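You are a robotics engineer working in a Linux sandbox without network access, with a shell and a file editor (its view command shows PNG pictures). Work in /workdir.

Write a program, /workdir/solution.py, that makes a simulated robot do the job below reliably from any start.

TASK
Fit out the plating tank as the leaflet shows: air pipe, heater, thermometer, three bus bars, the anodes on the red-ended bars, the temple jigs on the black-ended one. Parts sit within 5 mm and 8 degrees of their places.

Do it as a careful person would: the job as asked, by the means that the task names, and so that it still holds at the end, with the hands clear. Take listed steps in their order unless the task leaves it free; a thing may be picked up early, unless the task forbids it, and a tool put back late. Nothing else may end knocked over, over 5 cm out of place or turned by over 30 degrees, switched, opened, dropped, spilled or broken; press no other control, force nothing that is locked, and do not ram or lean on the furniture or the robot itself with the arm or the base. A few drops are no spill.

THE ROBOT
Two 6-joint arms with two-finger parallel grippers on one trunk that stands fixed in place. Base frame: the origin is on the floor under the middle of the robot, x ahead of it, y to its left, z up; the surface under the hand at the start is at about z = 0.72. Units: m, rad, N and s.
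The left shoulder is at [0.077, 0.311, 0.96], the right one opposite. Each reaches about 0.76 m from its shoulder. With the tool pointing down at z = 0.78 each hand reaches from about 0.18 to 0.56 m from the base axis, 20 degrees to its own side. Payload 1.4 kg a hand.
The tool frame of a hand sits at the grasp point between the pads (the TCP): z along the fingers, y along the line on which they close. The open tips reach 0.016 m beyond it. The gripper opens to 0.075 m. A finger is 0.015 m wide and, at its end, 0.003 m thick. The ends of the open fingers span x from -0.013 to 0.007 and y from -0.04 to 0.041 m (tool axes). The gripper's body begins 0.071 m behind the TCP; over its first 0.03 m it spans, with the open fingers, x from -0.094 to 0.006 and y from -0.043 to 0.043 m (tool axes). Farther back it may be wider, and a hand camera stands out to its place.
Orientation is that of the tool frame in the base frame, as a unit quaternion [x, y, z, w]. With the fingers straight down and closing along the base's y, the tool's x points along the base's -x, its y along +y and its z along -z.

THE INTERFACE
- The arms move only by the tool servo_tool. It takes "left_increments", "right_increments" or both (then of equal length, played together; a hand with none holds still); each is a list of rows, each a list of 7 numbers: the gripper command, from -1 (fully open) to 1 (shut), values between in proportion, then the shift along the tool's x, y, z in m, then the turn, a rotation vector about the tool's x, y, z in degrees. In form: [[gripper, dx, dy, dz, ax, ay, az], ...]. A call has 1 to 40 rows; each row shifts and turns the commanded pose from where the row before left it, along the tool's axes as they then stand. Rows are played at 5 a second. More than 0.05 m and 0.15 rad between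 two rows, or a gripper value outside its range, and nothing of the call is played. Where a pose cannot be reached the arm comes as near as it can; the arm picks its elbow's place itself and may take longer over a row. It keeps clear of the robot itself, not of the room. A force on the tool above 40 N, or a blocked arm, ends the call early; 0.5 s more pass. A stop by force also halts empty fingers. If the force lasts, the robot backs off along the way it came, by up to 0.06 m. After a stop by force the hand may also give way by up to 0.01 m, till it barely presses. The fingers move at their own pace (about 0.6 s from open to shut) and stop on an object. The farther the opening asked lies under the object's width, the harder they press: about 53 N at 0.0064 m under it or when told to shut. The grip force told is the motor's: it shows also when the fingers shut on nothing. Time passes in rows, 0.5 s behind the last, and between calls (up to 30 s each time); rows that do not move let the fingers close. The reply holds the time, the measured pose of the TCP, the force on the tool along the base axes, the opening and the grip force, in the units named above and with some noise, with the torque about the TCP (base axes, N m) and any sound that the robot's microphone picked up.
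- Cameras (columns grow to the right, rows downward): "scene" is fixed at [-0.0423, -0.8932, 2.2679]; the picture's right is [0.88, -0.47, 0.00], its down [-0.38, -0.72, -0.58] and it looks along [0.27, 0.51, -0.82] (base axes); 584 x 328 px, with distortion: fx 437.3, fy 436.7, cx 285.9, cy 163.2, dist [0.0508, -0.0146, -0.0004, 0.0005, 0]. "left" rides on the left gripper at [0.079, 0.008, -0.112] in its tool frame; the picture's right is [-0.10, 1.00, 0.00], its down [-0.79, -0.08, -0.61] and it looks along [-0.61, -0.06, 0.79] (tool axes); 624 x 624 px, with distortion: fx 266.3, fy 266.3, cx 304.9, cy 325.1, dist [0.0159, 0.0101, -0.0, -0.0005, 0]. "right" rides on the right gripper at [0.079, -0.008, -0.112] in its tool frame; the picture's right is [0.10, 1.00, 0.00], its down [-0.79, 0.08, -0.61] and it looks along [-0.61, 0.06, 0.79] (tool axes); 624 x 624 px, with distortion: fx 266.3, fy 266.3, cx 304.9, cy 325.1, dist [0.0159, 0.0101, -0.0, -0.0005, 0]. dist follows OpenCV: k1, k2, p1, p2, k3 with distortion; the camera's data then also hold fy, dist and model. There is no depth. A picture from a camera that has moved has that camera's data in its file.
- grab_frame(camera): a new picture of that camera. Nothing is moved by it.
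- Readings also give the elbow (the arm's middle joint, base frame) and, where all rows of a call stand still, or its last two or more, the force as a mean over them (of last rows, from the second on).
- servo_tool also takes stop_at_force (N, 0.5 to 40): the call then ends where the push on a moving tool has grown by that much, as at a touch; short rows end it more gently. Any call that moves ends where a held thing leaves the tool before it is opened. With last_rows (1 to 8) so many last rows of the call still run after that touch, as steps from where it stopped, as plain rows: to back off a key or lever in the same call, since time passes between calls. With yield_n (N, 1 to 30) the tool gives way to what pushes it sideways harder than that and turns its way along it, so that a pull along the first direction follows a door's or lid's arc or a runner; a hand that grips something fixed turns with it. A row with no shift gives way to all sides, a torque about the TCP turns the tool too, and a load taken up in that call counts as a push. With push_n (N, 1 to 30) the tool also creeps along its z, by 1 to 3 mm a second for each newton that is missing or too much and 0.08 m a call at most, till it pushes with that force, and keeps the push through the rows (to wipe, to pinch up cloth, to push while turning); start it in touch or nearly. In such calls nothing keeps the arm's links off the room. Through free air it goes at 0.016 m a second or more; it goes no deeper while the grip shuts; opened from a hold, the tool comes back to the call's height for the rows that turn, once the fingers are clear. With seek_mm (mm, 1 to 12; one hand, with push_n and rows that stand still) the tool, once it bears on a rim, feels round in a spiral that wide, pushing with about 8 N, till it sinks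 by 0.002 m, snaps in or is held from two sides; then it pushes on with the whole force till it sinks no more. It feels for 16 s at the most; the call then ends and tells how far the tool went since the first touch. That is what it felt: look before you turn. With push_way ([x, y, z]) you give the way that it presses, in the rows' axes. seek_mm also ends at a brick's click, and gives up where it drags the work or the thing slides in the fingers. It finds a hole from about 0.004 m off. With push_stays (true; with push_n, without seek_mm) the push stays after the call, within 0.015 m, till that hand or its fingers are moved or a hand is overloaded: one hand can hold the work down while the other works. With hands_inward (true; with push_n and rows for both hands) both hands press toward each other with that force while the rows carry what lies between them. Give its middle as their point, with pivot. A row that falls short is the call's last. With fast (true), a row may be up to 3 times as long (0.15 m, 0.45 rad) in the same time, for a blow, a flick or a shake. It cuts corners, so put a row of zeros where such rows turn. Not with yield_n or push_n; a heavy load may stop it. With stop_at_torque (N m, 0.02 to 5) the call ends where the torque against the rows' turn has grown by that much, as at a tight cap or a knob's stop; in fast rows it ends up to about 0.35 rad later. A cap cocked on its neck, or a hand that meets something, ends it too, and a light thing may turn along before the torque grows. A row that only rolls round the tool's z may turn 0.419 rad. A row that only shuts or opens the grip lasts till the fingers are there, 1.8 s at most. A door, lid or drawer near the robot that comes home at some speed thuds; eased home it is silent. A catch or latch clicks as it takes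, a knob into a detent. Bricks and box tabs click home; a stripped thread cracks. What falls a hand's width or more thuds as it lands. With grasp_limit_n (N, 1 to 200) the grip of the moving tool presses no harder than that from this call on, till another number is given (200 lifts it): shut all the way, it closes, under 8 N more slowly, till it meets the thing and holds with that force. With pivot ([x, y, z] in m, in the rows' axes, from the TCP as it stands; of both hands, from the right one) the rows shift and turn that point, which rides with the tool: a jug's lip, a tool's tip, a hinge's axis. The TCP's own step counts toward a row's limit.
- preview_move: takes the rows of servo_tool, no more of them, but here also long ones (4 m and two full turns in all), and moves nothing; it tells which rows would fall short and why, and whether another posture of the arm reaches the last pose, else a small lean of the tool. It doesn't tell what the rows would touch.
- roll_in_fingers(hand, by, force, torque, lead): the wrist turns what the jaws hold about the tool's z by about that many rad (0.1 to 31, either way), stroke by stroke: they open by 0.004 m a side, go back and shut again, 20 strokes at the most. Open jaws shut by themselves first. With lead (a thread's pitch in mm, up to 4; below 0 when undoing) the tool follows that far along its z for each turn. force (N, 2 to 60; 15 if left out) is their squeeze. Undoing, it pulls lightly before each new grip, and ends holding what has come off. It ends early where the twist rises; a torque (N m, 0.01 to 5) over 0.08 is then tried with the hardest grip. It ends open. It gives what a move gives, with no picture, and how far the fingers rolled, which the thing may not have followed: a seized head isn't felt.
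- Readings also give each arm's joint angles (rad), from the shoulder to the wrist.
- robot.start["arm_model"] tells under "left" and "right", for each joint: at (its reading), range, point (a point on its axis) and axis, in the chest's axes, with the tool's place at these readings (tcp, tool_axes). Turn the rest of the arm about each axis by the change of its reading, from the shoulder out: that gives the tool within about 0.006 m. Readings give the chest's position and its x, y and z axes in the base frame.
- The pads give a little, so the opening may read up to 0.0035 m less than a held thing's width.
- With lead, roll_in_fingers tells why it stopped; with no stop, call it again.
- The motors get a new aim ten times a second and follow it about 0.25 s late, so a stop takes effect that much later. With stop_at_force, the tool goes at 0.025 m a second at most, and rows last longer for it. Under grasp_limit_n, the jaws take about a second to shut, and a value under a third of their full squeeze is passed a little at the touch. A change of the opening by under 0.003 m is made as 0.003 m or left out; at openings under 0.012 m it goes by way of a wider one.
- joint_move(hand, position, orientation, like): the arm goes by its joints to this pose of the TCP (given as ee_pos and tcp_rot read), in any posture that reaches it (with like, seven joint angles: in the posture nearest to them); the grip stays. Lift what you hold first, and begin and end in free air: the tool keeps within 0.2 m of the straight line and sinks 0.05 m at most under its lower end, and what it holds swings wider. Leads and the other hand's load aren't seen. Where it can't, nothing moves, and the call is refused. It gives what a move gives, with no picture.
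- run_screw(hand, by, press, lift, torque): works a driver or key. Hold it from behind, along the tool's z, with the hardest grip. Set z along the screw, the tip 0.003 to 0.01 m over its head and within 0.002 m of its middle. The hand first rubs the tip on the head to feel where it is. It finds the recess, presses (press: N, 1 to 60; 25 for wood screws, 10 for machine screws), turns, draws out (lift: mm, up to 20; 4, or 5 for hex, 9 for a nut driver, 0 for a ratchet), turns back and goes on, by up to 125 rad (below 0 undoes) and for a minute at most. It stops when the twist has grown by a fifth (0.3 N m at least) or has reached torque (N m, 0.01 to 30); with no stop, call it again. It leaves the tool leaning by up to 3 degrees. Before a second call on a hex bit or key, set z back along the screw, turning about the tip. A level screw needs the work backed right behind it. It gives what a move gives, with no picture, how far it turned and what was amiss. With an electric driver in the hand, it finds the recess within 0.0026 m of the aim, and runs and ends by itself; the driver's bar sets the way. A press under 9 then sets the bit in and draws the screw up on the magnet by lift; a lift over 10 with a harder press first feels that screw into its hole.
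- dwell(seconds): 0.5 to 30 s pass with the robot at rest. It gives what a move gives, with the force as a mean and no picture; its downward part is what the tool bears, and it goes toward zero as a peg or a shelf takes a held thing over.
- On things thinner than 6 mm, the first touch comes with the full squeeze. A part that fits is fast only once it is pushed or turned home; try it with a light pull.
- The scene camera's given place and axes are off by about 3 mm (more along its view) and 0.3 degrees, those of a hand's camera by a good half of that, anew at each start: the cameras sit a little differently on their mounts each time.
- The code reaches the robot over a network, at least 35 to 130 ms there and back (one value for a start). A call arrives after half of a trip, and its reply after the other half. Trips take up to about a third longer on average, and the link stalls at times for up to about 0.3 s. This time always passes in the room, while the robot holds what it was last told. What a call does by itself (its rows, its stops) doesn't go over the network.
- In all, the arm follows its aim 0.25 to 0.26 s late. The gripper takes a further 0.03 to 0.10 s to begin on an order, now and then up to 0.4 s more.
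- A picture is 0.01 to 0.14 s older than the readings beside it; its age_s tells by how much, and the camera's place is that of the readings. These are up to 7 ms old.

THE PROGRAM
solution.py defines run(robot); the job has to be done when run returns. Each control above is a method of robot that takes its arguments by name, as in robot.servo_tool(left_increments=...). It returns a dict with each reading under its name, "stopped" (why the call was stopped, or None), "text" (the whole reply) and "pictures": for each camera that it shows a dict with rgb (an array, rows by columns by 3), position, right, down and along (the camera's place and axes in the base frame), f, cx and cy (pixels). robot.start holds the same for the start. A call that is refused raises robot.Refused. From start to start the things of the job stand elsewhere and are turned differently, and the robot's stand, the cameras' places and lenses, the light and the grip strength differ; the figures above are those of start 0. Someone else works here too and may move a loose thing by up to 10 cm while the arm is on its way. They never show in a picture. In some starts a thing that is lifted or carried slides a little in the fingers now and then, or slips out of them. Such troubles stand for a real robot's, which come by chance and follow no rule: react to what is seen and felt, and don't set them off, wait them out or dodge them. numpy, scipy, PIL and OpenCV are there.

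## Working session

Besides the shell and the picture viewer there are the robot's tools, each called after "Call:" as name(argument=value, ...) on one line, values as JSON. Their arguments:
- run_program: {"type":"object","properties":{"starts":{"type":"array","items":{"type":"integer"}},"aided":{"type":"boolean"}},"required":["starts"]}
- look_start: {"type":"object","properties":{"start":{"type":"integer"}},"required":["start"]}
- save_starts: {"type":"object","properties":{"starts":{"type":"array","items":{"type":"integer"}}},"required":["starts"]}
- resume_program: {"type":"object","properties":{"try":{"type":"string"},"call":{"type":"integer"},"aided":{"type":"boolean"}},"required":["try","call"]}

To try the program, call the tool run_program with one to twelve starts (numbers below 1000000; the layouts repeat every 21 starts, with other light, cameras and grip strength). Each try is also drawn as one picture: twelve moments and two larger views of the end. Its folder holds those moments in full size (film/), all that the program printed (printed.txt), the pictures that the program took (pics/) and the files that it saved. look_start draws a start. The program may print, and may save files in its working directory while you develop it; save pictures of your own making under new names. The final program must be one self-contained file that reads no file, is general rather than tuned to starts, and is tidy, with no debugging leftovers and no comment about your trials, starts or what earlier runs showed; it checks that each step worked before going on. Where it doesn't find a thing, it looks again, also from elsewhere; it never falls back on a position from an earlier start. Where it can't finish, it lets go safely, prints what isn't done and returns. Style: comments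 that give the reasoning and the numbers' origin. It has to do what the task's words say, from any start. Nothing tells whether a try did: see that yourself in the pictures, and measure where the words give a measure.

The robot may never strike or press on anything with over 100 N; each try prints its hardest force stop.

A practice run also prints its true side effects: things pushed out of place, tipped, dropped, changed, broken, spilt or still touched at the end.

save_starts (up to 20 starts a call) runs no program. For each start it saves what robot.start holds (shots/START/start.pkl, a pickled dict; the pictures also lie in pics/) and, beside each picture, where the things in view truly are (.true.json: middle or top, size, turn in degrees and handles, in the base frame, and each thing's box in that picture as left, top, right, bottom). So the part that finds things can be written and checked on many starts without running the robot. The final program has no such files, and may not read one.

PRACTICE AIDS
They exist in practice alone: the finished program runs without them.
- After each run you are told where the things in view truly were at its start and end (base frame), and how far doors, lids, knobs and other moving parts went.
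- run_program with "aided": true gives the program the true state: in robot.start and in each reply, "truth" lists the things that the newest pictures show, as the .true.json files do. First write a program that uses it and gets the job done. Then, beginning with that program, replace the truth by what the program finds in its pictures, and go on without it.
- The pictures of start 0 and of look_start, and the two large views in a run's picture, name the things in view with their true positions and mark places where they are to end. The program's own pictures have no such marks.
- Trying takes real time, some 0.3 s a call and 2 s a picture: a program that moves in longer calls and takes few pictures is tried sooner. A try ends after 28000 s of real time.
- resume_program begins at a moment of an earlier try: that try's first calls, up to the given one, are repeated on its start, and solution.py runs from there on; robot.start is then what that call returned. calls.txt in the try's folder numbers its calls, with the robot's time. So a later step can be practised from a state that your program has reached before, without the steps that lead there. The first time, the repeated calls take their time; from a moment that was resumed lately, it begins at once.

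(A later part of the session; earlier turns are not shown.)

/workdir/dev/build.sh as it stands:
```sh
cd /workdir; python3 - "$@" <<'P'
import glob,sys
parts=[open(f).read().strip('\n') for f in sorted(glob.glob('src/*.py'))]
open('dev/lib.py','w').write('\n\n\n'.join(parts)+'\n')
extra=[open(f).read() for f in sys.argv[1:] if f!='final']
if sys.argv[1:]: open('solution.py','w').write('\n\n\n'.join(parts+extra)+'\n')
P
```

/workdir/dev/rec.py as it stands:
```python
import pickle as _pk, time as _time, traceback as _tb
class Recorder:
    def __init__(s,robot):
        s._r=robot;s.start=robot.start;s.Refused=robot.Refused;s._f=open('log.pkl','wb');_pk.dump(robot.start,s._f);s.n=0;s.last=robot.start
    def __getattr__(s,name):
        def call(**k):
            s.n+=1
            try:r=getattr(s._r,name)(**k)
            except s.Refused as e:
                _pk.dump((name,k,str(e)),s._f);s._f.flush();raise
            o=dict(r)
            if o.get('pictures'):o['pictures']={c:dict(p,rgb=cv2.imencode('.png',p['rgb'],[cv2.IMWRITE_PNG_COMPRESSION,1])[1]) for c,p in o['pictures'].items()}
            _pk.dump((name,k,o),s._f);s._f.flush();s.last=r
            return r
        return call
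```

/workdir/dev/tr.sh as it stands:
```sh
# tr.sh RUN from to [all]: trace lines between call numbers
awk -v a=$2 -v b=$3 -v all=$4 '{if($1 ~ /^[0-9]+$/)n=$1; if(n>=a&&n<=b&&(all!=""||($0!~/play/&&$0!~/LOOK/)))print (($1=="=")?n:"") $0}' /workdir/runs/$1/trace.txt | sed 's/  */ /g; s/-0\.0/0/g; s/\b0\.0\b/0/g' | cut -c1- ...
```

Call:
run_program(starts=[0,3,6,11,14], aided=true)

```text
start 0: the program ran to its end; ended at 597 s after 466 calls; force stops 0; side effects: none; picture: runs/020_start0/film.png
truly, at the start (base frame, m): plating tank middle [0.54, -0.045, 0.779], turned -92.0 degrees; air pipe middle [0.418, -0.337, 0.797], turned -85.0 degrees; rod heater middle [0.391, 0.276, 0.799], turned -73.0 degrees; stem thermometer middle [0.406, 0.228, 0.795], turned -73.0 degrees; red-ended bus bar middle [0.362, -0.046, 0.74], turned -88.0 degrees; black-ended bus bar middle [0.332, -0.047, 0.74], turned -88.0 degrees; red-ended bus bar middle [0.392, -0.045, 0.74], turned -88.0 degrees; nickel anode middle [0.501, 0.244, 0.805], turned -89.0 degrees; nickel anode middle [0.502, 0.17, 0.805], turned -89.0 degrees; nickel anode middle [0.571, 0.245, 0.805], turned -89.0 degrees; nickel anode middle [0.572, 0.171, 0.805], turned -89.0 degrees; temple jig middle [0.54, -0.376, 0.805], turned -62.0 degrees; temple jig middle [0.602, -0.343, 0.805], turned -62.0 degrees; bar rest middle [0.362, -0.046, 0.729], turned -88.0 degrees; heater holder middle [0.399, 0.252, 0.772], turned -73.0 degrees; jig stand middle [0.571, -0.359, 0.78], turned -62.0 degrees
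truly, at the end (base frame, m): plating tank middle [0.54, -0.046, 0.779], turned -92.0 degrees; air pipe middle [0.542, -0.329, 0.727], turned -74.0 degrees; rod heater middle [0.459, 0.295, 0.735], turned -45.0 degrees; stem thermometer middle [0.412, 0.141, 0.728], turned -2.0 degrees; red-ended bus bar middle [0.365, -0.047, 0.74], turned -88.0 degrees; black-ended bus bar middle [0.333, -0.05, 0.74], turned -87.0 degrees; red-ended bus bar middle [0.395, -0.05, 0.74], turned -88.0 degrees; nickel anode middle [0.507, 0.25, 0.742], turned -81.0 degrees; nickel anode middle [0.462, 0.13, 0.739], turned -126.0 degrees; nickel anode middle [0.571, 0.245, 0.805], turned -89.0 degrees; nickel anode middle [0.572, 0.171, 0.805], turned -89.0 degrees; temple jig middle [0.51, -0.401, 0.766], turned -102.0 degrees; temple jig middle [0.602, -0.343, 0.805], turned -62.0 degrees; bar rest middle [0.362, -0.046, 0.729], turned -88.0 degrees; heater holder middle [0.399, 0.252, 0.772], turned -73.0 degrees; plating tank leaflet middle [0.791, -0.07, 0.973], turned -90.0 degrees
DROP air pipe from [-0 5 109] -> [8 117 -70] yaw 8 tilt 108 z 0.727 n 55
DROP heater from [-2 -7 113] -> [2 71 -66] yaw 28 tilt 94 z 0.735 n 108
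DROP thermometer from [28 6 119] -> [89 -4 -67] yaw -90 tilt 84 z 0.729 n 159
DROP bus bar from [5 -3 55] -> [5 3 -0] yaw 0 tilt 67 z 0.740 n 211
DROP bus bar from [2 0 80] -> [3 1 -0] yaw 0 tilt 0 z 0.740 n 264
DROP bus bar from [2 -3 42] -> [1 3 -0] yaw 0 tilt 63 z 0.740 n 320
DROP anode from [-3 -11 110] -> [40 -36 -68] yaw -36 tilt 101 z 0.739 n 369
DROP anode from [-1 -4 46] -> [-5 12 -62] yaw 7 tilt 90 z 0.742 n 417
DROP jig from [-5 -6 122] -> [8 -37 -40] yaw -40 tilt 64 z 0.766 n 466

start 3: the program ran to its end; ended at 618 s after 465 calls; force stops 0; side effects: pt air pipe on the floor; pt thermometer on the floor; picture: runs/020_start3/film.png
truly, at the start (base frame, m): plating tank middle [0.543, -0.065, 0.779], turned -96.0 degrees; air pipe middle [0.363, -0.406, 0.797], turned -94.0 degrees; rod heater middle [0.397, 0.26, 0.799], turned -78.0 degrees; stem thermometer middle [0.408, 0.211, 0.795], turned -78.0 degrees; red-ended bus bar middle [0.383, -0.074, 0.74], turned -90.0 degrees; black-ended bus bar middle [0.353, -0.074, 0.74], turned -90.0 degrees; red-ended bus bar middle [0.413, -0.074, 0.74], turned -90.0 degrees; nickel anode middle [0.553, 0.256, 0.805], turned -126.0 degrees; nickel anode middle [0.509, 0.196, 0.805], turned -126.0 degrees; nickel anode middle [0.61, 0.215, 0.805], turned -126.0 degrees; nickel anode middle [0.566, 0.155, 0.805], turned -126.0 degrees; temple jig middle [0.485, -0.297, 0.805], turned -94.0 degrees; temple jig middle [0.555, -0.302, 0.805], turned -94.0 degrees; bar rest middle [0.383, -0.074, 0.729], turned -90.0 degrees; heater holder middle [0.402, 0.235, 0.772], turned -78.0 degrees; jig stand middle [0.521, -0.3, 0.78], turned -94.0 degrees
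truly, at the end (base frame, m): plating tank middle [0.543, -0.065, 0.779], turned -96.0 degrees; air pipe middle [0.193, -0.279, 0.077], turned -92.0 degrees; rod heater middle [0.396, 0.261, 0.799], turned -62.0 degrees; red-ended bus bar middle [0.382, -0.075, 0.743], turned -92.0 degrees; black-ended bus bar middle [0.354, -0.075, 0.74], turned -91.0 degrees; red-ended bus bar middle [0.417, -0.078, 0.74], turned -90.0 degrees; nickel anode middle [0.557, 0.242, 0.742], turned -123.0 degrees; nickel anode middle [0.484, 0.309, 0.726], turned 151.0 degrees; nickel anode middle [0.61, 0.215, 0.805], turned -124.0 degrees; nickel anode middle [0.566, 0.156, 0.805], turned -126.0 degrees; temple jig middle [0.495, -0.311, 0.74], turned -122.0 degrees; temple jig middle [0.555, -0.302, 0.805], turned -94.0 degrees; bar rest middle [0.383, -0.074, 0.729], turned -90.0 degrees; heater holder middle [0.402, 0.235, 0.772], turned -78.0 degrees; jig stand middle [0.52, -0.3, 0.78], turned -94.0 degrees; plating tank leaflet middle [0.791, -0.07, 0.973], turned -90.0 degrees
DROP air pipe from [0 5 63] -> [-116 -179 -720] yaw 2 tilt 0 z 0.077 n 59
DROP heater from [3 -3 123] -> [1 1 -3] yaw 11 tilt 0 z 0.799 n 112
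DROP thermometer from [6 -2 119] -> [-138 -359 -781] yaw -3 tilt 84 z 0.009 n 162
DROP bus bar from [4 -8 21] -> [4 4 0] yaw 0 tilt 56 z 0.740 n 215
DROP bus bar from [2 -2 32] -> [1 1 0] yaw 0 tilt 0 z 0.740 n 268
DROP bus bar from [-0 -3 98] -> [1 -0 3] yaw -1 tilt 2 z 0.743 n 318
DROP anode from [-0 -13 114] -> [-76 -81 -85] yaw 277 tilt 80 z 0.726 n 368
DROP anode from [-1 -7 82] -> [9 17 -62] yaw 2 tilt 90 z 0.742 n 416
DROP jig from [-9 1 107] -> [12 12 -65] yaw -27 tilt 93 z 0.740 n 465

start 6: the program ran to its end; ended at 570 s after 436 calls; force stops 0; side effects: none; picture: runs/020_start6/film.png
truly, at the start (base frame, m): plating tank middle [0.567, -0.068, 0.779], turned -89.0 degrees; air pipe middle [0.387, -0.36, 0.797], turned -81.0 degrees; rod heater middle [0.388, 0.242, 0.799], turned -95.0 degrees; stem thermometer middle [0.383, 0.192, 0.795], turned -95.0 degrees; red-ended bus bar middle [0.38, -0.081, 0.74], turned -90.0 degrees; black-ended bus bar middle [0.35, -0.081, 0.74], turned -90.0 degrees; red-ended bus bar middle [0.41, -0.081, 0.74], turned -90.0 degrees; nickel anode middle [0.494, 0.262, 0.805], turned -83.0 degrees; nickel anode middle [0.503, 0.189, 0.805], turned -83.0 degrees; nickel anode middle [0.564, 0.271, 0.805], turned -83.0 degrees; nickel anode middle [0.573, 0.197, 0.805], turned -83.0 degrees; temple jig middle [0.546, -0.357, 0.805], turned -53.0 degrees; temple jig middle [0.602, -0.315, 0.805], turned -53.0 degrees; bar rest middle [0.38, -0.081, 0.729], turned -90.0 degrees; heater holder middle [0.386, 0.217, 0.772], turned -95.0 degrees; jig stand middle [0.574, -0.335, 0.78], turned -53.0 degrees
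truly, at the end (base frame, m): plating tank middle [0.567, -0.068, 0.779], turned -89.0 degrees; air pipe middle [0.495, -0.348, 0.727], turned -72.0 degrees; rod heater middle [0.388, 0.242, 0.799], turned -89.0 degrees; stem thermometer middle [0.501, 0.079, 0.777], turned -177.0 degrees; red-ended bus bar middle [0.378, -0.082, 0.743], turned -91.0 degrees; black-ended bus bar middle [0.342, -0.085, 0.746], turned -89.0 degrees; red-ended bus bar middle [0.413, -0.083, 0.74], turned -90.0 degrees; nickel anode middle [0.493, 0.264, 0.805], turned -83.0 degrees; nickel anode middle [0.5, 0.218, 0.848], turned -36.0 degrees; nickel anode middle [0.563, 0.271, 0.805], turned -83.0 degrees; nickel anode middle [0.572, 0.197, 0.805], turned -83.0 degrees; temple jig middle [0.544, -0.355, 0.805], turned -53.0 degrees; temple jig middle [0.602, -0.315, 0.805], turned -53.0 degrees; bar rest middle [0.38, -0.081, 0.729], turned -90.0 degrees; heater holder middle [0.386, 0.216, 0.772], turned -96.0 degrees; jig stand middle [0.574, -0.335, 0.78], turned -53.0 degrees
DROP air pipe from [-4 1 110] -> [3 109 -70] yaw 9 tilt 108 z 0.727 n 62
DROP heater from [-1 -4 103] -> [-0 1 -3] yaw 6 tilt 0 z 0.799 n 114
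DROP thermometer from [23 13 123] -> [101 129 -22] yaw -81 tilt 180 z 0.777 n 167
DROP bus bar from [1 -1 125] -> [1 4 -0] yaw 0 tilt 66 z 0.740 n 211
DROP bus bar from [2 -4 54] -> [3 -6 6] yaw 0 tilt 0 z 0.746 n 266
DROP bus bar from [2 -3 44] -> [1 -0 3] yaw -1 tilt 2 z 0.743 n 318
DROP anode from [28 -4 116] -> [-29 -2 45] yaw 13 tilt 74 z 0.850 n 368
skip anode something is in the fingers' way
DROP jig from [-2 -1 53] -> [-2 -1 -0] yaw 0 tilt 3 z 0.805 n 436

start 11: the program ran to its end; ended at 612 s after 467 calls; force stops 0; side effects: pt thermometer on the floor; picture: runs/020_start11/film.png
truly, at the start (base frame, m): plating tank middle [0.566, -0.08, 0.779], turned -87.0 degrees; air pipe middle [0.405, -0.338, 0.797], turned -114.0 degrees; rod heater middle [0.359, 0.208, 0.799], turned -89.0 degrees; stem thermometer middle [0.36, 0.158, 0.795], turned -89.0 degrees; red-ended bus bar middle [0.397, -0.052, 0.74], turned -82.0 degrees; black-ended bus bar middle [0.367, -0.056, 0.74], turned -82.0 degrees; red-ended bus bar middle [0.427, -0.048, 0.74], turned -82.0 degrees; nickel anode middle [0.502, 0.277, 0.805], turned -101.0 degrees; nickel anode middle [0.489, 0.204, 0.805], turned -101.0 degrees; nickel anode middle [0.571, 0.264, 0.805], turned -101.0 degrees; nickel anode middle [0.558, 0.191, 0.805], turned -101.0 degrees; temple jig middle [0.561, -0.359, 0.805], turned -77.0 degrees; temple jig middle [0.629, -0.343, 0.805], turned -77.0 degrees; bar rest middle [0.397, -0.052, 0.729], turned -82.0 degrees; heater holder middle [0.36, 0.183, 0.772], turned -89.0 degrees; jig stand middle [0.595, -0.351, 0.78], turned -77.0 degrees
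truly, at the end (base frame, m): plating tank middle [0.566, -0.08, 0.779], turned -87.0 degrees; air pipe middle [0.284, -0.316, 0.747], turned -108.0 degrees; rod heater middle [0.358, 0.209, 0.799], turned -115.0 degrees; red-ended bus bar middle [0.397, -0.052, 0.74], turned -82.0 degrees; black-ended bus bar middle [0.368, -0.059, 0.74], turned -82.0 degrees; red-ended bus bar middle [0.43, -0.049, 0.74], turned -82.0 degrees; nickel anode middle [0.365, 0.305, 0.726], turned -99.0 degrees; nickel anode middle [0.496, 0.202, 0.742], turned -100.0 degrees; nickel anode middle [0.571, 0.264, 0.805], turned -100.0 degrees; nickel anode middle [0.557, 0.191, 0.805], turned -100.0 degrees; temple jig middle [0.559, -0.363, 0.74], turned -142.0 degrees; temple jig middle [0.63, -0.346, 0.805], turned -77.0 degrees; bar rest middle [0.397, -0.052, 0.729], turned -82.0 degrees; heater holder middle [0.359, 0.183, 0.772], turned -89.0 degrees; plating tank leaflet middle [0.791, -0.07, 0.973], turned -90.0 degrees; jig stand middle [0.595, -0.351, 0.78], turned -77.0 degrees
DROP air pipe from [1 -1 113] -> [28 -119 -50] yaw 6 tilt 90 z 0.747 n 59
DROP heater from [2 4 99] -> [-1 -1 -3] yaw -25 tilt 0 z 0.799 n 110
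DROP thermometer from [6 -0 106] -> [3 -48 -787] yaw 64 tilt 84 z 0.009 n 159
DROP bus bar from [2 -2 55] -> [2 5 -0] yaw 0 tilt 69 z 0.740 n 212
DROP bus bar from [2 -1 55] -> [3 2 -0] yaw 0 tilt 0 z 0.740 n 268
DROP bus bar from [-1 1 71] -> [0 1 -0] yaw 0 tilt 0 z 0.740 n 322
DROP anode from [-0 -9 104] -> [1 13 -62] yaw 0 tilt 90 z 0.742 n 370
DROP anode from [-1 -15 114] -> [-3 -133 -89] yaw 1 tilt 80 z 0.726 n 418
DROP jig from [-26 7 114] -> [2 -1 -65] yaw -65 tilt 93 z 0.740 n 467

start 14: the program ran to its end; ended at 595 s after 457 calls; force stops 0; side effects: none; picture: runs/020_start14/film.png
truly, at the start (base frame, m): plating tank middle [0.544, -0.105, 0.779], turned -90.0 degrees; air pipe middle [0.419, -0.367, 0.797], turned -87.0 degrees; rod heater middle [0.401, 0.24, 0.799], turned -66.0 degrees; stem thermometer middle [0.421, 0.194, 0.795], turned -66.0 degrees; red-ended bus bar middle [0.377, -0.082, 0.74], turned -88.0 degrees; black-ended bus bar middle [0.347, -0.083, 0.74], turned -88.0 degrees; red-ended bus bar middle [0.407, -0.081, 0.74], turned -88.0 degrees; nickel anode middle [0.525, 0.214, 0.805], turned -100.0 degrees; nickel anode middle [0.513, 0.141, 0.805], turned -100.0 degrees; nickel anode middle [0.594, 0.202, 0.805], turned -100.0 degrees; nickel anode middle [0.582, 0.129, 0.805], turned -100.0 degrees; temple jig middle [0.506, -0.376, 0.805], turned -86.0 degrees; temple jig middle [0.575, -0.37, 0.805], turned -86.0 degrees; bar rest middle [0.377, -0.082, 0.729], turned -88.0 degrees; heater holder middle [0.411, 0.217, 0.772], turned -66.0 degrees; jig stand middle [0.541, -0.373, 0.78], turned -86.0 degrees
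truly, at the end (base frame, m): plating tank middle [0.544, -0.105, 0.779], turned -90.0 degrees; air pipe middle [0.54, -0.365, 0.727], turned -88.0 degrees; rod heater middle [0.4, 0.24, 0.799], turned -79.0 degrees; stem thermometer middle [0.457, 0.151, 0.729], turned -10.0 degrees; red-ended bus bar middle [0.377, -0.084, 0.74], turned -88.0 degrees; black-ended bus bar middle [0.347, -0.083, 0.74], turned -89.0 degrees; red-ended bus bar middle [0.41, -0.083, 0.74], turned -88.0 degrees; nickel anode middle [0.525, 0.215, 0.805], turned -100.0 degrees; nickel anode middle [0.523, 0.14, 0.742], turned -100.0 degrees; nickel anode middle [0.594, 0.202, 0.805], turned -100.0 degrees; nickel anode middle [0.582, 0.129, 0.805], turned -100.0 degrees; temple jig middle [0.505, -0.375, 0.817], turned -87.0 degrees; temple jig middle [0.575, -0.37, 0.805], turned -86.0 degrees; bar rest middle [0.377, -0.082, 0.729], turned -88.0 degrees; heater holder middle [0.411, 0.217, 0.772], turned -66.0 degrees; plating tank leaflet middle [0.791, -0.07, 0.973], turned -90.0 degrees
DROP air pipe from [0 3 111] -> [3 127 -70] yaw 0 tilt 108 z 0.727 n 55
DROP heater from [-1 -1 90] -> [0 1 -3] yaw -13 tilt 0 z 0.799 n 106
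DROP thermometer from [5 -5 124] -> [54 16 -68] yaw 55 tilt 84 z 0.729 n 159
DROP bus bar from [4 0 72] -> [2 5 0] yaw 0 tilt 40 z 0.740 n 213
DROP bus bar from [2 1 88] -> [-0 2 -0] yaw -1 tilt 0 z 0.740 n 265
DROP bus bar from [1 -0 132] -> [2 2 -0] yaw 0 tilt 0 z 0.740 n 311
DROP anode from [17 -7 111] -> [0 17 -62] yaw 0 tilt 90 z 0.742 n 364
DROP anode from [-1 -5 36] -> [-0 3 0] yaw 0 tilt 5 z 0.805 n 408
DROP jig from [0 -1 100] -> [-0 -1 12] yaw -1 tilt 26 z 0.817 n 457
```

```bash
cd /workdir && bash dev/build.sh dev/rec.py dev/x_trace.py dev/x_run.py && python3 -c "import solution"
```

```text
(no output)
```

Call:
run_program(starts=[27,32,34,35,36,37,38,39,41,24], aided=true)

```text
start 27: the program ran to its end; ended at 1394 s after 1230 calls; force stops 0; side effects: none; picture: runs/021_start27/film.png
truly, at the start (base frame, m): plating tank middle [0.567, -0.068, 0.779], turned -89.0 degrees; air pipe middle [0.387, -0.36, 0.797], turned -81.0 degrees; rod heater middle [0.388, 0.242, 0.799], turned -95.0 degrees; stem thermometer middle [0.383, 0.192, 0.795], turned -95.0 degrees; red-ended bus bar middle [0.38, -0.081, 0.74], turned -90.0 degrees; black-ended bus bar middle [0.35, -0.081, 0.74], turned -90.0 degrees; red-ended bus bar middle [0.41, -0.081, 0.74], turned -90.0 degrees; nickel anode middle [0.494, 0.262, 0.805], turned -83.0 degrees; nickel anode middle [0.503, 0.189, 0.805], turned -83.0 degrees; nickel anode middle [0.564, 0.271, 0.805], turned -83.0 degrees; nickel anode middle [0.573, 0.197, 0.805], turned -83.0 degrees; temple jig middle [0.546, -0.357, 0.805], turned -53.0 degrees; temple jig middle [0.602, -0.315, 0.805], turned -53.0 degrees; bar rest middle [0.38, -0.081, 0.729], turned -90.0 degrees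; heater holder middle [0.386, 0.217, 0.772], turned -95.0 degrees; anode stand middle [0.533, 0.23, 0.78], turned -83.0 degrees
truly, at the end (base frame, m): plating tank middle [0.567, -0.068, 0.779], turned -89.0 degrees; air pipe middle [0.567, -0.052, 0.805], turned -89.0 degrees; rod heater middle [0.592, 0.043, 0.813], turned -89.0 degrees; stem thermometer middle [0.595, -0.178, 0.809], turned -90.0 degrees; red-ended bus bar middle [0.519, -0.066, 0.838], turned -89.0 degrees; black-ended bus bar middle [0.568, -0.067, 0.838], turned -89.0 degrees; red-ended bus bar middle [0.616, -0.066, 0.838], turned -89.0 degrees; nickel anode middle [0.615, -0.017, 0.813], turned -89.0 degrees; nickel anode middle [0.616, -0.115, 0.813], turned -89.0 degrees; nickel anode middle [0.518, -0.018, 0.813], turned -89.0 degrees; nickel anode middle [0.52, -0.118, 0.813], turned -89.0 degrees; temple jig middle [0.568, -0.126, 0.813], turned -89.0 degrees; temple jig middle [0.567, -0.007, 0.813], turned -89.0 degrees; heater holder middle [0.385, 0.217, 0.772], turned -94.0 degrees; jig stand middle [0.574, -0.335, 0.78], turned -53.0 degrees; anode stand middle [0.533, 0.23, 0.78], turned -83.0 degrees
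The tank is fitted out.
worst 2.9 mm; moved plati 0/0, heate 1/1, anode 0/0; calls 1230

start 32: the program ran to its end; ended at 1494 s after 1337 calls; force stops 0; side effects: none; picture: runs/021_start32/film.png
truly, at the start (base frame, m): plating tank middle [0.566, -0.08, 0.779], turned -87.0 degrees; air pipe middle [0.405, -0.338, 0.797], turned -114.0 degrees; rod heater middle [0.359, 0.208, 0.799], turned -89.0 degrees; stem thermometer middle [0.36, 0.158, 0.795], turned -89.0 degrees; red-ended bus bar middle [0.397, -0.052, 0.74], turned -82.0 degrees; black-ended bus bar middle [0.367, -0.056, 0.74], turned -82.0 degrees; red-ended bus bar middle [0.427, -0.048, 0.74], turned -82.0 degrees; nickel anode middle [0.502, 0.277, 0.805], turned -101.0 degrees; nickel anode middle [0.489, 0.204, 0.805], turned -101.0 degrees; nickel anode middle [0.571, 0.264, 0.805], turned -101.0 degrees; nickel anode middle [0.558, 0.191, 0.805], turned -101.0 degrees; temple jig middle [0.561, -0.359, 0.805], turned -77.0 degrees; temple jig middle [0.629, -0.343, 0.805], turned -77.0 degrees; heater holder middle [0.36, 0.183, 0.772], turned -89.0 degrees; bar rest middle [0.397, -0.052, 0.729], turned -82.0 degrees; anode stand middle [0.53, 0.234, 0.78], turned -101.0 degrees
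truly, at the end (base frame, m): plating tank middle [0.566, -0.08, 0.779], turned -87.0 degrees; air pipe middle [0.564, -0.064, 0.805], turned -87.0 degrees; rod heater middle [0.587, 0.032, 0.813], turned -87.0 degrees; stem thermometer middle [0.596, -0.191, 0.809], turned -87.0 degrees; red-ended bus bar middle [0.517, -0.08, 0.838], turned -87.0 degrees; black-ended bus bar middle [0.565, -0.079, 0.838], turned -87.0 degrees; red-ended bus bar middle [0.614, -0.076, 0.838], turned -87.0 degrees; nickel anode middle [0.611, -0.027, 0.813], turned -87.0 degrees; nickel anode middle [0.616, -0.126, 0.813], turned -87.0 degrees; nickel anode middle [0.515, -0.032, 0.813], turned -87.0 degrees; nickel anode middle [0.519, -0.131, 0.813], turned -87.0 degrees; temple jig middle [0.568, -0.139, 0.813], turned -87.0 degrees; temple jig middle [0.562, -0.019, 0.813], turned -87.0 degrees; heater holder middle [0.359, 0.183, 0.772], turned -89.0 degrees; anode stand middle [0.53, 0.234, 0.78], turned -101.0 degrees; jig stand middle [0.595, -0.351, 0.78], turned -77.0 degrees
The tank is fitted out.
worst 2.5 mm; moved plati 0/0, heate 1/0, anode 0/0; calls 1337

start 34: the program ran to its end; ended at 1114 s after 1004 calls; force stops 0; side effects: none; picture: runs/021_start34/film.png
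truly, at the start (base frame, m): plating tank middle [0.539, -0.075, 0.779], turned -93.0 degrees; air pipe middle [0.385, -0.382, 0.797], turned -82.0 degrees; rod heater middle [0.349, 0.229, 0.799], turned -87.0 degrees; stem thermometer middle [0.352, 0.179, 0.795], turned -87.0 degrees; red-ended bus bar middle [0.373, -0.037, 0.74], turned -95.0 degrees; black-ended bus bar middle [0.343, -0.034, 0.74], turned -95.0 degrees; red-ended bus bar middle [0.403, -0.039, 0.74], turned -95.0 degrees; nickel anode middle [0.502, 0.25, 0.805], turned -69.0 degrees; nickel anode middle [0.529, 0.181, 0.805], turned -69.0 degrees; nickel anode middle [0.567, 0.276, 0.805], turned -69.0 degrees; nickel anode middle [0.594, 0.207, 0.805], turned -69.0 degrees; temple jig middle [0.504, -0.309, 0.805], turned -88.0 degrees; temple jig middle [0.574, -0.308, 0.805], turned -88.0 degrees; bar rest middle [0.373, -0.037, 0.729], turned -95.0 degrees; heater holder middle [0.351, 0.204, 0.772], turned -87.0 degrees; jig stand middle [0.539, -0.309, 0.78], turned -88.0 degrees
truly, at the end (base frame, m): plating tank middle [0.539, -0.075, 0.779], turned -93.0 degrees; air pipe middle [0.539, -0.059, 0.805], turned -93.0 degrees; rod heater middle [0.571, 0.034, 0.813], turned -92.0 degrees; stem thermometer middle [0.559, -0.187, 0.809], turned -93.0 degrees; red-ended bus bar middle [0.371, -0.037, 0.74], turned -95.0 degrees; black-ended bus bar middle [0.341, -0.034, 0.74], turned -95.0 degrees; red-ended bus bar middle [0.4, -0.038, 0.74], turned -95.0 degrees; nickel anode middle [0.502, 0.25, 0.805], turned -69.0 degrees; nickel anode middle [0.529, 0.181, 0.805], turned -69.0 degrees; nickel anode middle [0.567, 0.276, 0.805], turned -69.0 degrees; nickel anode middle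 [0.594, 0.207, 0.805], turned -69.0 degrees; temple jig middle [0.504, -0.309, 0.805], turned -89.0 degrees; temple jig middle [0.574, -0.307, 0.805], turned -89.0 degrees; heater holder middle [0.351, 0.204, 0.772], turned -87.0 degrees; jig stand middle [0.539, -0.308, 0.78], turned -89.0 degrees; anode stand middle [0.548, 0.228, 0.78], turned -69.0 degrees
Giving up: the bus bar would not go into its place.
Not done: far red bar, black bar, near red bar, far right anode, far left anode, near right anode, near left anode, right jig, left jig.
worst 313.1 mm; moved plati 0/0, heate 0/0, jig s 1/-1; calls 1004

start 35: the program ran to its end; ended at 1597 s after 1395 calls; force stops 0; side effects: none; picture: runs/021_start35/film.png
truly, at the start (base frame, m): plating tank middle [0.544, -0.105, 0.779], turned -90.0 degrees; air pipe middle [0.419, -0.367, 0.797], turned -87.0 degrees; rod heater middle [0.401, 0.24, 0.799], turned -66.0 degrees; stem thermometer middle [0.421, 0.194, 0.795], turned -66.0 degrees; red-ended bus bar middle [0.377, -0.082, 0.74], turned -88.0 degrees; black-ended bus bar middle [0.347, -0.083, 0.74], turned -88.0 degrees; red-ended bus bar middle [0.407, -0.081, 0.74], turned -88.0 degrees; nickel anode middle [0.525, 0.214, 0.805], turned -100.0 degrees; nickel anode middle [0.513, 0.141, 0.805], turned -100.0 degrees; nickel anode middle [0.594, 0.202, 0.805], turned -100.0 degrees; nickel anode middle [0.582, 0.129, 0.805], turned -100.0 degrees; temple jig middle [0.506, -0.376, 0.805], turned -86.0 degrees; temple jig middle [0.575, -0.37, 0.805], turned -86.0 degrees; bar rest middle [0.377, -0.082, 0.729], turned -88.0 degrees; heater holder middle [0.411, 0.217, 0.772], turned -66.0 degrees; jig stand middle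 [0.541, -0.373, 0.78], turned -86.0 degrees
truly, at the end (base frame, m): plating tank middle [0.544, -0.105, 0.779], turned -90.0 degrees; air pipe middle [0.542, -0.088, 0.805], turned -90.0 degrees; rod heater middle [0.57, 0.006, 0.813], turned -90.0 degrees; stem thermometer middle [0.571, -0.217, 0.809], turned -94.0 degrees; red-ended bus bar middle [0.495, -0.106, 0.838], turned -90.0 degrees; black-ended bus bar middle [0.544, -0.105, 0.838], turned -90.0 degrees; red-ended bus bar middle [0.592, -0.105, 0.838], turned -90.0 degrees; nickel anode middle [0.592, -0.054, 0.813], turned -90.0 degrees; nickel anode middle [0.592, -0.155, 0.813], turned -90.0 degrees; nickel anode middle [0.495, -0.056, 0.813], turned -90.0 degrees; nickel anode middle [0.495, -0.155, 0.813], turned -90.0 degrees; temple jig middle [0.543, -0.165, 0.813], turned -90.0 degrees; temple jig middle [0.543, -0.044, 0.813], turned -90.0 degrees; heater holder middle [0.411, 0.217, 0.772], turned -66.0 degrees; jig stand middle [0.541, -0.373, 0.78], turned -86.0 degrees; anode stand middle [0.553, 0.172, 0.78], turned -100.0 degrees
The tank is fitted out.
worst 2.1 mm; moved plati 0/0, heate 0/0, jig s 0/0; calls 1395

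start 36: the program ran to its end; ended at 1325 s after 1146 calls; force stops 0; side effects: none; picture: runs/021_start36/film.png
truly, at the start (base frame, m): plating tank middle [0.551, -0.09, 0.779], turned -99.0 degrees; air pipe middle [0.382, -0.385, 0.797], turned -82.0 degrees; rod heater middle [0.429, 0.209, 0.799], turned -93.0 degrees; stem thermometer middle [0.426, 0.159, 0.795], turned -93.0 degrees; red-ended bus bar middle [0.378, -0.064, 0.74], turned -93.0 degrees; black-ended bus bar middle [0.348, -0.062, 0.74], turned -93.0 degrees; red-ended bus bar middle [0.408, -0.066, 0.74], turned -93.0 degrees; nickel anode middle [0.529, 0.211, 0.805], turned -69.0 degrees; nickel anode middle [0.555, 0.141, 0.805], turned -69.0 degrees; nickel anode middle [0.595, 0.235, 0.805], turned -69.0 degrees; nickel anode middle [0.621, 0.166, 0.805], turned -69.0 degrees; temple jig middle [0.491, -0.346, 0.805], turned -82.0 degrees; temple jig middle [0.561, -0.337, 0.805], turned -82.0 degrees; bar rest middle [0.378, -0.064, 0.729], turned -93.0 degrees; heater holder middle [0.427, 0.184, 0.772], turned -93.0 degrees; jig stand middle [0.526, -0.341, 0.78], turned -82.0 degrees
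truly, at the end (base frame, m): plating tank middle [0.551, -0.09, 0.779], turned -99.0 degrees; air pipe middle [0.553, -0.074, 0.805], turned -100.0 degrees; rod heater middle [0.596, 0.014, 0.813], turned -99.0 degrees; stem thermometer middle [0.56, -0.204, 0.809], turned -99.0 degrees; red-ended bus bar middle [0.504, -0.08, 0.838], turned -99.0 degrees; black-ended bus bar middle [0.552, -0.088, 0.838], turned -99.0 degrees; red-ended bus bar middle [0.599, -0.096, 0.838], turned -99.0 degrees; nickel anode middle [0.607, -0.047, 0.813], turned -99.0 degrees; nickel anode middle [0.591, -0.146, 0.813], turned -99.0 degrees; nickel anode middle [0.512, -0.033, 0.813], turned -99.0 degrees; nickel anode middle [0.496, -0.131, 0.813], turned -99.0 degrees; temple jig middle [0.541, -0.147, 0.813], turned -99.0 degrees; temple jig middle [0.561, -0.029, 0.813], turned -99.0 degrees; jig stand middle [0.526, -0.341, 0.78], turned -82.0 degrees; heater holder middle [0.427, 0.184, 0.772], turned -93.0 degrees; anode stand middle [0.574, 0.188, 0.78], turned -69.0 degrees
The tank is fitted out.
worst 2.3 mm; moved plati 0/0, jig s 0/0, heate 0/0; calls 1146

start 37: the program ran to its end; ended at 1525 s after 1299 calls; force stops 0; side effects: none; picture: runs/021_start37/film.png
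truly, at the start (base frame, m): plating tank middle [0.541, -0.099, 0.779], turned -88.0 degrees; air pipe middle [0.354, -0.392, 0.797], turned -86.0 degrees; rod heater middle [0.373, 0.219, 0.799], turned -68.0 degrees; stem thermometer middle [0.391, 0.172, 0.795], turned -68.0 degrees; red-ended bus bar middle [0.362, -0.09, 0.74], turned -88.0 degrees; black-ended bus bar middle [0.332, -0.091, 0.74], turned -88.0 degrees; red-ended bus bar middle [0.392, -0.089, 0.74], turned -88.0 degrees; nickel anode middle [0.496, 0.24, 0.805], turned -98.0 degrees; nickel anode middle [0.486, 0.167, 0.805], turned -98.0 degrees; nickel anode middle [0.566, 0.231, 0.805], turned -98.0 degrees; nickel anode middle [0.555, 0.157, 0.805], turned -98.0 degrees; temple jig middle [0.473, -0.376, 0.805], turned -92.0 degrees; temple jig middle [0.543, -0.378, 0.805], turned -92.0 degrees; bar rest middle [0.362, -0.09, 0.729], turned -88.0 degrees; jig stand middle [0.508, -0.377, 0.78], turned -92.0 degrees; heater holder middle [0.382, 0.196, 0.772], turned -68.0 degrees
truly, at the end (base frame, m): plating tank middle [0.541, -0.099, 0.779], turned -88.0 degrees; air pipe middle [0.54, -0.084, 0.805], turned -87.0 degrees; rod heater middle [0.562, 0.012, 0.813], turned -88.0 degrees; stem thermometer middle [0.573, -0.21, 0.809], turned -88.0 degrees; red-ended bus bar middle [0.492, -0.101, 0.838], turned -87.0 degrees; black-ended bus bar middle [0.541, -0.098, 0.838], turned -88.0 degrees; red-ended bus bar middle [0.589, -0.098, 0.838], turned -88.0 degrees; nickel anode middle [0.587, -0.047, 0.813], turned -88.0 degrees; nickel anode middle [0.591, -0.148, 0.813], turned -88.0 degrees; nickel anode middle [0.49, -0.052, 0.813], turned -87.0 degrees; nickel anode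 middle [0.494, -0.15, 0.813], turned -87.0 degrees; temple jig middle [0.543, -0.158, 0.813], turned -87.0 degrees; temple jig middle [0.538, -0.038, 0.813], turned -88.0 degrees; jig stand middle [0.508, -0.377, 0.78], turned -92.0 degrees; heater holder middle [0.382, 0.195, 0.772], turned -68.0 degrees; anode stand middle [0.525, 0.199, 0.78], turned -98.0 degrees
The tank is fitted out.
worst 2.4 mm; moved plati 0/0, jig s 0/0, heate 1/0; calls 1299

start 38: the program ran to its end; ended at 1521 s after 1309 calls; force stops 0; side effects: none; picture: runs/021_start38/film.png
truly, at the start (base frame, m): plating tank middle [0.559, -0.074, 0.779], turned -88.0 degrees; air pipe middle [0.405, -0.389, 0.797], turned -81.0 degrees; rod heater middle [0.383, 0.244, 0.799], turned -83.0 degrees; stem thermometer middle [0.389, 0.194, 0.795], turned -83.0 degrees; red-ended bus bar middle [0.38, -0.09, 0.74], turned -84.0 degrees; black-ended bus bar middle [0.35, -0.093, 0.74], turned -84.0 degrees; red-ended bus bar middle [0.41, -0.087, 0.74], turned -84.0 degrees; nickel anode middle [0.52, 0.232, 0.805], turned -104.0 degrees; nickel anode middle [0.502, 0.161, 0.805], turned -104.0 degrees; nickel anode middle [0.588, 0.216, 0.805], turned -104.0 degrees; temple jig middle [0.514, -0.365, 0.805], turned -73.0 degrees; temple jig middle [0.581, -0.344, 0.805], turned -73.0 degrees; bar rest middle [0.38, -0.09, 0.729], turned -84.0 degrees; heater holder middle [0.386, 0.219, 0.772], turned -83.0 degrees; jig stand middle [0.548, -0.354, 0.78], turned -73.0 degrees
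truly, at the end (base frame, m): plating tank middle [0.56, -0.074, 0.779], turned -88.0 degrees; air pipe middle [0.558, -0.058, 0.805], turned -88.0 degrees; rod heater middle [0.582, 0.037, 0.813], turned -87.0 degrees; stem thermometer middle [0.589, -0.184, 0.809], turned -89.0 degrees; red-ended bus bar middle [0.511, -0.075, 0.838], turned -88.0 degrees; black-ended bus bar middle [0.56, -0.075, 0.838], turned -88.0 degrees; red-ended bus bar middle [0.608, -0.073, 0.838], turned -88.0 degrees; nickel anode middle [0.606, -0.021, 0.813], turned -88.0 degrees; nickel anode middle [0.61, -0.123, 0.813], turned -88.0 degrees; nickel anode middle [0.509, -0.027, 0.813], turned -88.0 degrees; nickel anode middle [0.513, -0.126, 0.813], turned -88.0 degrees; temple jig middle [0.562, -0.134, 0.813], turned -88.0 degrees; temple jig middle [0.557, -0.014, 0.813], turned -88.0 degrees; heater holder middle [0.386, 0.219, 0.772], turned -83.0 degrees; jig stand middle [0.548, -0.354, 0.78], turned -73.0 degrees; anode stand middle [0.544, 0.188, 0.78], turned -104.0 degrees
The tank is fitted out.
worst 2.3 mm; moved plati 1/0, heate 0/0, jig s 0/0; calls 1309

start 39: the program ran to its end; ended at 1579 s after 1383 calls; force stops 0; side effects: none; picture: runs/021_start39/film.png
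truly, at the start (base frame, m): plating tank middle [0.572, -0.093, 0.779], turned -88.0 degrees; air pipe middle [0.397, -0.337, 0.797], turned -82.0 degrees; rod heater middle [0.37, 0.254, 0.799], turned -59.0 degrees; stem thermometer middle [0.395, 0.211, 0.795], turned -59.0 degrees; red-ended bus bar middle [0.4, -0.044, 0.74], turned -94.0 degrees; black-ended bus bar middle [0.37, -0.042, 0.74], turned -94.0 degrees; red-ended bus bar middle [0.43, -0.046, 0.74], turned -94.0 degrees; nickel anode middle [0.553, 0.274, 0.805], turned -115.0 degrees; nickel anode middle [0.521, 0.207, 0.805], turned -115.0 degrees; nickel anode middle [0.616, 0.245, 0.805], turned -115.0 degrees; nickel anode middle [0.585, 0.178, 0.805], turned -115.0 degrees; temple jig middle [0.498, -0.366, 0.805], turned -101.0 degrees; temple jig middle [0.566, -0.379, 0.805], turned -101.0 degrees; bar rest middle [0.4, -0.044, 0.729], turned -94.0 degrees; heater holder middle [0.383, 0.233, 0.772], turned -59.0 degrees; jig stand middle [0.532, -0.373, 0.78], turned -101.0 degrees
truly, at the end (base frame, m): plating tank middle [0.572, -0.093, 0.779], turned -88.0 degrees; air pipe middle [0.571, -0.078, 0.805], turned -88.0 degrees; rod heater middle [0.596, 0.018, 0.813], turned -88.0 degrees; stem thermometer middle [0.601, -0.203, 0.809], turned -89.0 degrees; red-ended bus bar middle [0.524, -0.095, 0.838], turned -88.0 degrees; black-ended bus bar middle [0.572, -0.093, 0.838], turned -88.0 degrees; red-ended bus bar middle [0.621, -0.091, 0.838], turned -88.0 degrees; nickel anode middle [0.619, -0.041, 0.813], turned -88.0 degrees; nickel anode middle [0.622, -0.142, 0.813], turned -88.0 degrees; nickel anode middle [0.522, -0.047, 0.813], turned -88.0 degrees; nickel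 anode middle [0.525, -0.145, 0.813], turned -88.0 degrees; temple jig middle [0.573, -0.153, 0.813], turned -88.0 degrees; temple jig middle [0.57, -0.033, 0.813], turned -88.0 degrees; heater holder middle [0.382, 0.233, 0.772], turned -59.0 degrees; jig stand middle [0.532, -0.373, 0.78], turned -101.0 degrees; anode stand middle [0.568, 0.227, 0.78], turned -115.0 degrees
The tank is fitted out.
worst 2.8 mm; moved plati 0/0, heate 1/0, jig s 0/0; calls 1383

start 41: the program ran to its end; ended at 1643 s after 1350 calls; force stops 0; side effects: none; picture: runs/021_start41/film.png
truly, at the start (base frame, m): plating tank middle [0.58, -0.07, 0.779], turned -83.0 degrees; air pipe middle [0.386, -0.354, 0.797], turned -86.0 degrees; rod heater middle [0.364, 0.23, 0.799], turned -81.0 degrees; stem thermometer middle [0.372, 0.181, 0.795], turned -81.0 degrees; red-ended bus bar middle [0.398, -0.048, 0.74], turned -95.0 degrees; black-ended bus bar middle [0.369, -0.045, 0.74], turned -95.0 degrees; red-ended bus bar middle [0.428, -0.05, 0.74], turned -95.0 degrees; nickel anode middle [0.522, 0.216, 0.805], turned -74.0 degrees; nickel anode middle [0.543, 0.145, 0.805], turned -74.0 degrees; nickel anode middle [0.589, 0.236, 0.805], turned -74.0 degrees; nickel anode middle [0.61, 0.165, 0.805], turned -74.0 degrees; temple jig middle [0.501, -0.362, 0.805], turned -83.0 degrees; temple jig middle [0.57, -0.353, 0.805], turned -83.0 degrees; heater holder middle [0.368, 0.205, 0.772], turned -81.0 degrees; bar rest middle [0.398, -0.048, 0.729], turned -95.0 degrees; anode stand middle [0.566, 0.191, 0.78], turned -74.0 degrees
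truly, at the end (base frame, m): plating tank middle [0.58, -0.07, 0.779], turned -83.0 degrees; air pipe middle [0.577, -0.054, 0.805], turned -83.0 degrees; rod heater middle [0.593, 0.043, 0.813], turned -82.0 degrees; stem thermometer middle [0.618, -0.177, 0.809], turned -85.0 degrees; red-ended bus bar middle [0.531, -0.074, 0.838], turned -83.0 degrees; black-ended bus bar middle [0.58, -0.068, 0.838], turned -83.0 degrees; red-ended bus bar middle [0.628, -0.063, 0.838], turned -83.0 degrees; nickel anode middle [0.622, -0.015, 0.813], turned -83.0 degrees; nickel anode middle [0.634, -0.113, 0.813], turned -83.0 degrees; nickel anode middle [0.525, -0.026, 0.813], turned -83.0 degrees; nickel anode middle [0.538, -0.125, 0.813], turned -83.0 degrees; temple jig middle [0.587, -0.128, 0.813], turned -83.0 degrees; temple jig middle [0.572, -0.009, 0.813], turned -83.0 degrees; heater holder middle [0.368, 0.205, 0.772], turned -81.0 degrees; jig stand middle [0.536, -0.358, 0.78], turned -83.0 degrees; anode stand middle [0.565, 0.191, 0.78], turned -74.0 degrees
The tank is fitted out.
worst 2.5 mm; moved plati 0/0, heate 0/0, anode 1/0; calls 1350

start 24: the program ran to its end; ended at 1289 s after 1141 calls; force stops 0; side effects: none; picture: runs/021_start24/film.png
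truly, at the start (base frame, m): plating tank middle [0.543, -0.065, 0.779], turned -96.0 degrees; air pipe middle [0.363, -0.406, 0.797], turned -94.0 degrees; rod heater middle [0.397, 0.26, 0.799], turned -78.0 degrees; stem thermometer middle [0.408, 0.211, 0.795], turned -78.0 degrees; red-ended bus bar middle [0.383, -0.074, 0.74], turned -90.0 degrees; black-ended bus bar middle [0.353, -0.074, 0.74], turned -90.0 degrees; red-ended bus bar middle [0.413, -0.074, 0.74], turned -90.0 degrees; nickel anode middle [0.553, 0.256, 0.805], turned -126.0 degrees; nickel anode middle [0.509, 0.196, 0.805], turned -126.0 degrees; nickel anode middle [0.61, 0.215, 0.805], turned -126.0 degrees; nickel anode middle [0.566, 0.155, 0.805], turned -126.0 degrees; temple jig middle [0.485, -0.297, 0.805], turned -94.0 degrees; temple jig middle [0.555, -0.302, 0.805], turned -94.0 degrees; bar rest middle [0.383, -0.074, 0.729], turned -90.0 degrees; jig stand middle [0.521, -0.3, 0.78], turned -94.0 degrees; heater holder middle [0.402, 0.235, 0.772], turned -78.0 degrees
truly, at the end (base frame, m): plating tank middle [0.543, -0.065, 0.779], turned -96.0 degrees; air pipe middle [0.544, -0.048, 0.805], turned -96.0 degrees; rod heater middle [0.581, 0.042, 0.813], turned -96.0 degrees; stem thermometer middle [0.558, -0.177, 0.809], turned -97.0 degrees; red-ended bus bar middle [0.495, -0.059, 0.838], turned -96.0 degrees; black-ended bus bar middle [0.543, -0.063, 0.838], turned -96.0 degrees; red-ended bus bar middle [0.591, -0.07, 0.838], turned -96.0 degrees; nickel anode middle [0.596, -0.02, 0.813], turned -96.0 degrees; nickel anode middle [0.586, -0.118, 0.813], turned -96.0 degrees; nickel anode middle [0.499, -0.01, 0.813], turned -96.0 degrees; nickel anode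 middle [0.489, -0.11, 0.813], turned -96.0 degrees; temple jig middle [0.536, -0.123, 0.813], turned -96.0 degrees; temple jig middle [0.549, -0.003, 0.813], turned -96.0 degrees; heater holder middle [0.402, 0.235, 0.772], turned -78.0 degrees; jig stand middle [0.521, -0.3, 0.78], turned -94.0 degrees; anode stand middle [0.559, 0.206, 0.78], turned -126.0 degrees
The tank is fitted out.
worst 2.3 mm; moved plati 0/0, heate 0/0, jig s 0/0; calls 1141
```

```bash
cd /workdir; for s in 27 32 35 36 37 38 39 41 24; do echo == $s; grep -E "SAY Try|FIND|FOUND|left the tool" runs/021_start$s/trace.txt | cut -c1-150; done; bash dev/tr.sh 021_start34 270 470 | cut -c1-170
```

```text
== 27
== 32
256 SAY Trying again: the thermometer has slid in the fingers.
== 35
220 SAY Trying again: the thermometer has slid in the fingers.
813 SAY Trying again: the anode has slid in the fingers.
== 36
== 37
== 38
== 39
713 SAY Trying again: the anode has slid in the fingers.
== 41
347 SAY Trying again: the bus bar is held up on its way in.
== 24
275 = thermometer 0.72 seat[0 0.1 0.1][0.2 0 0] sd[0.4 0.4 0.3] grip[-1.3 0.5 30.8][1.8 -1.1 -0.5] true[-2.9 3.6 0.4] tilt 0
279 PICK bus bar right az 180 tilt 31 lean 14
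282 = bus bar 0.89 grip[4.2 9.6 182.5][6.4 -0.5 -0.1] true[-2.6 3.1 0.2] tilt 0
285 = bus bar 0.88 grip[1.8 -1.5 38.0][8.2 0.1 -0.1] true[-2.6 0.9 0.2] tilt 0
295 = bus bar 0.82 grip[1.7 -2.6 -0.9][6.4 0.6 0] true[-2.6 1.0 0] tilt 0
303 = bus bar 0.79 grip[0.3 -0.1 -0.5][-0.4 0.6 -0.1] true[-2.6 1.8 0.4] tilt 5
312 = bus bar 0.79 grip[-0.5 0 -0.6][-0.3 1.1 0.2] true[-4.1 -0.1 0.9] tilt 4
312 PUT bus bar tank u 0 v 48 lean 14
315 = bus bar 0.73 seat[-3.7 -3.2 57.3][13.1 0.3 0.1] sd[0.7 0.2 0.4] grip[-0.5 -0.1 -0.5][-0.2 1.1 0.2] true[-2.3 0.1 -0.5] tilt 13
322 = bus bar 0.72 seat[-0.6 0.3 41.7][13.5 0.2 0] sd[0.7 0.2 0.5] grip[-0.8 -0.1 0.3][-0.1 0.7 0.2] true[-2.5 -0.3 -1.0] tilt 13
329 = bus bar 0.75 seat[0.7 0.9 25.8][13.6 -0.4 -0.2] sd[0.6 0.2 0.4] grip[-1.1 -0.1 0.4][0 0.9 0.1] true[-3.0 0.1 -1.2] tilt 13
334 = bus bar 0.75 seat[1.3 -1.4 12.8][13.5 -0.7 -0.1] sd[0.6 0.2 0.4] grip[-1.2 -0.1 0.3][0 0.9 0.1] true[-2.5 0.8 -1.2] tilt 13
340 = bus bar 0.62 seat[-0.3 -0.7 9.2][14.5 -0.7 -0.1] sd[0.6 0.2 0.3] grip[-1.2 -0.2 0.5][-0.1 0.9 0.1] true[-3.1 1.4 -0.6] tilt 14
351 = bus bar 0.53 seat[-1.1 -1.3 5.9][15.8 -0.1 0.1] sd[0.6 0.2 0.3] grip[-1.2 -0.2 0.5][-0.1 0.9 0.1] true[-2.6 0.7 -0.4] tilt 16
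358 SAY Trying again: the bus bar is held up on its way in.
358 PUT bus bar tank u 0 v 48 lean 14
361 = bus bar 0.73 seat[-1.5 -5.8 47.2][12.6 -3.1 0] sd[0.7 0.2 0.4] grip[-1.2 -0.2 2.1][-0.3 3.5 -0.1] true[-2.9 1.2 -0.7] tilt 12
368 = bus bar 0.73 seat[0 -0.8 45.0][13.2 -0.3 0] sd[0.6 0.2 0.4] grip[-1.0 -0.2 2.2][0 3.5 0] true[-2.9 0.8 -0.5] tilt 13
375 = bus bar 0.69 seat[-0.2 -0.1 25.9][13.5 -0.3 0] sd[0.6 0.2 0.3] grip[-1.1 -0.2 2.1][0 3.5 -0.1] true[-2.7 0.8 -0.4] tilt 13
380 = bus bar 0.74 seat[0.7 -0.8 15.0][13.4 -0.7 0] sd[0.5 0.2 0.3] grip[-1.2 -0.2 2.0][0.1 3.5 -0.1] true[-3.0 1.7 -0.5] tilt 13
385 = bus bar 0.75 seat[1.0 -0.6 10.6][14.0 -1.3 -0.1] sd[0.5 0.1 0.3] grip[-1.2 -0.2 2.0][0.1 3.5 -0.1] true[-3.1 1.0 -1.1] tilt 14
395 = bus bar 0.54 seat[-0.2 -1.0 5.9][14.8 -0.5 0.2] sd[0.5 0.1 0.3] grip[-1.2 -0.2 2.0][0.1 3.5 -0.1] true[-2.8 0.8 -0.5] tilt 14
403 SAY Trying again: the bus bar is held up on its way in.
403 PUT bus bar tank u 0 v 48 lean 12
406 = bus bar 0.56 seat[0.1 -6.1 53.9][11.2 -0.9 -0.2] sd[0.6 0.2 0.4] grip[-1.2 -0.1 1.9][-0.1 3.8 0] true[-2.4 1.0 -0.4] tilt 11
413 = bus bar 0.69 seat[-0.6 -1.9 44.9][10.8 -1.9 0] sd[0.7 0.2 0.5] grip[-1.0 -0.2 1.4][0.2 5.7 -0.1] true[-2.7 1.5 -0.4] tilt 11
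420 = bus bar 0.74 seat[0.8 1.5 25.9][11.6 -0.1 0.2] sd[0.6 0.2 0.4] grip[-1.0 -0.2 1.5][0.1 5.8 -0.1] true[-3.1 1.0 -0.5] tilt 11
425 = bus bar 0.74 seat[-0.2 -0.5 14.8][11.5 -0.1 0.4] sd[0.5 0.2 0.3] grip[-1.0 -0.2 1.5][0.1 5.8 -0.1] true[-2.2 1.0 -0.4] tilt 11
430 = bus bar 0.73 seat[-0.5 -0.8 8.7][11.9 -1.9 0.5] sd[0.7 0.2 0.3] grip[-1.1 -0.2 1.3][0.1 7.7 -0.3] true[-2.9 1.7 -0.2] tilt 12
440 = bus bar 0.76 seat[1.2 -0.9 6.1][12.7 -2.9 0.3] sd[0.7 0.2 0.3] grip[-1.1 -0.2 0.9][0.3 10.9 -0.6] true[-2.7 1.4 -0.7] tilt 13
448 SAY Trying again: the bus bar is held up on its way in.
448 PUT bus bar tank u 0 v 48 lean 8
451 = bus bar 0.79 seat[2.6 -7.3 49.1][6.3 -1.2 -0.6] sd[0.7 0.2 0.3] grip[-1.0 -0.2 0.8][0.5 10.9 -0.1] true[-2.0 1.6 -0.7] tilt 6
458 = bus bar 0.72 seat[-0.9 -1.8 41.7][7.4 0 -0.1] sd[0.6 0.2 0.3] grip[-1.0 -0.1 0.7][0.5 10.9 -0.1] true[-2.6 1.3 -0.3] tilt 8
466 = bus bar 0.76 seat[-0.3 -0.6 24.0][8.1 0 0.4] sd[0.5 0.1 0.2] grip[-1.0 -0.1 0.7][0.5 10.9 -0.1] true[-2.9 1.0 -0.6] tilt 8
```

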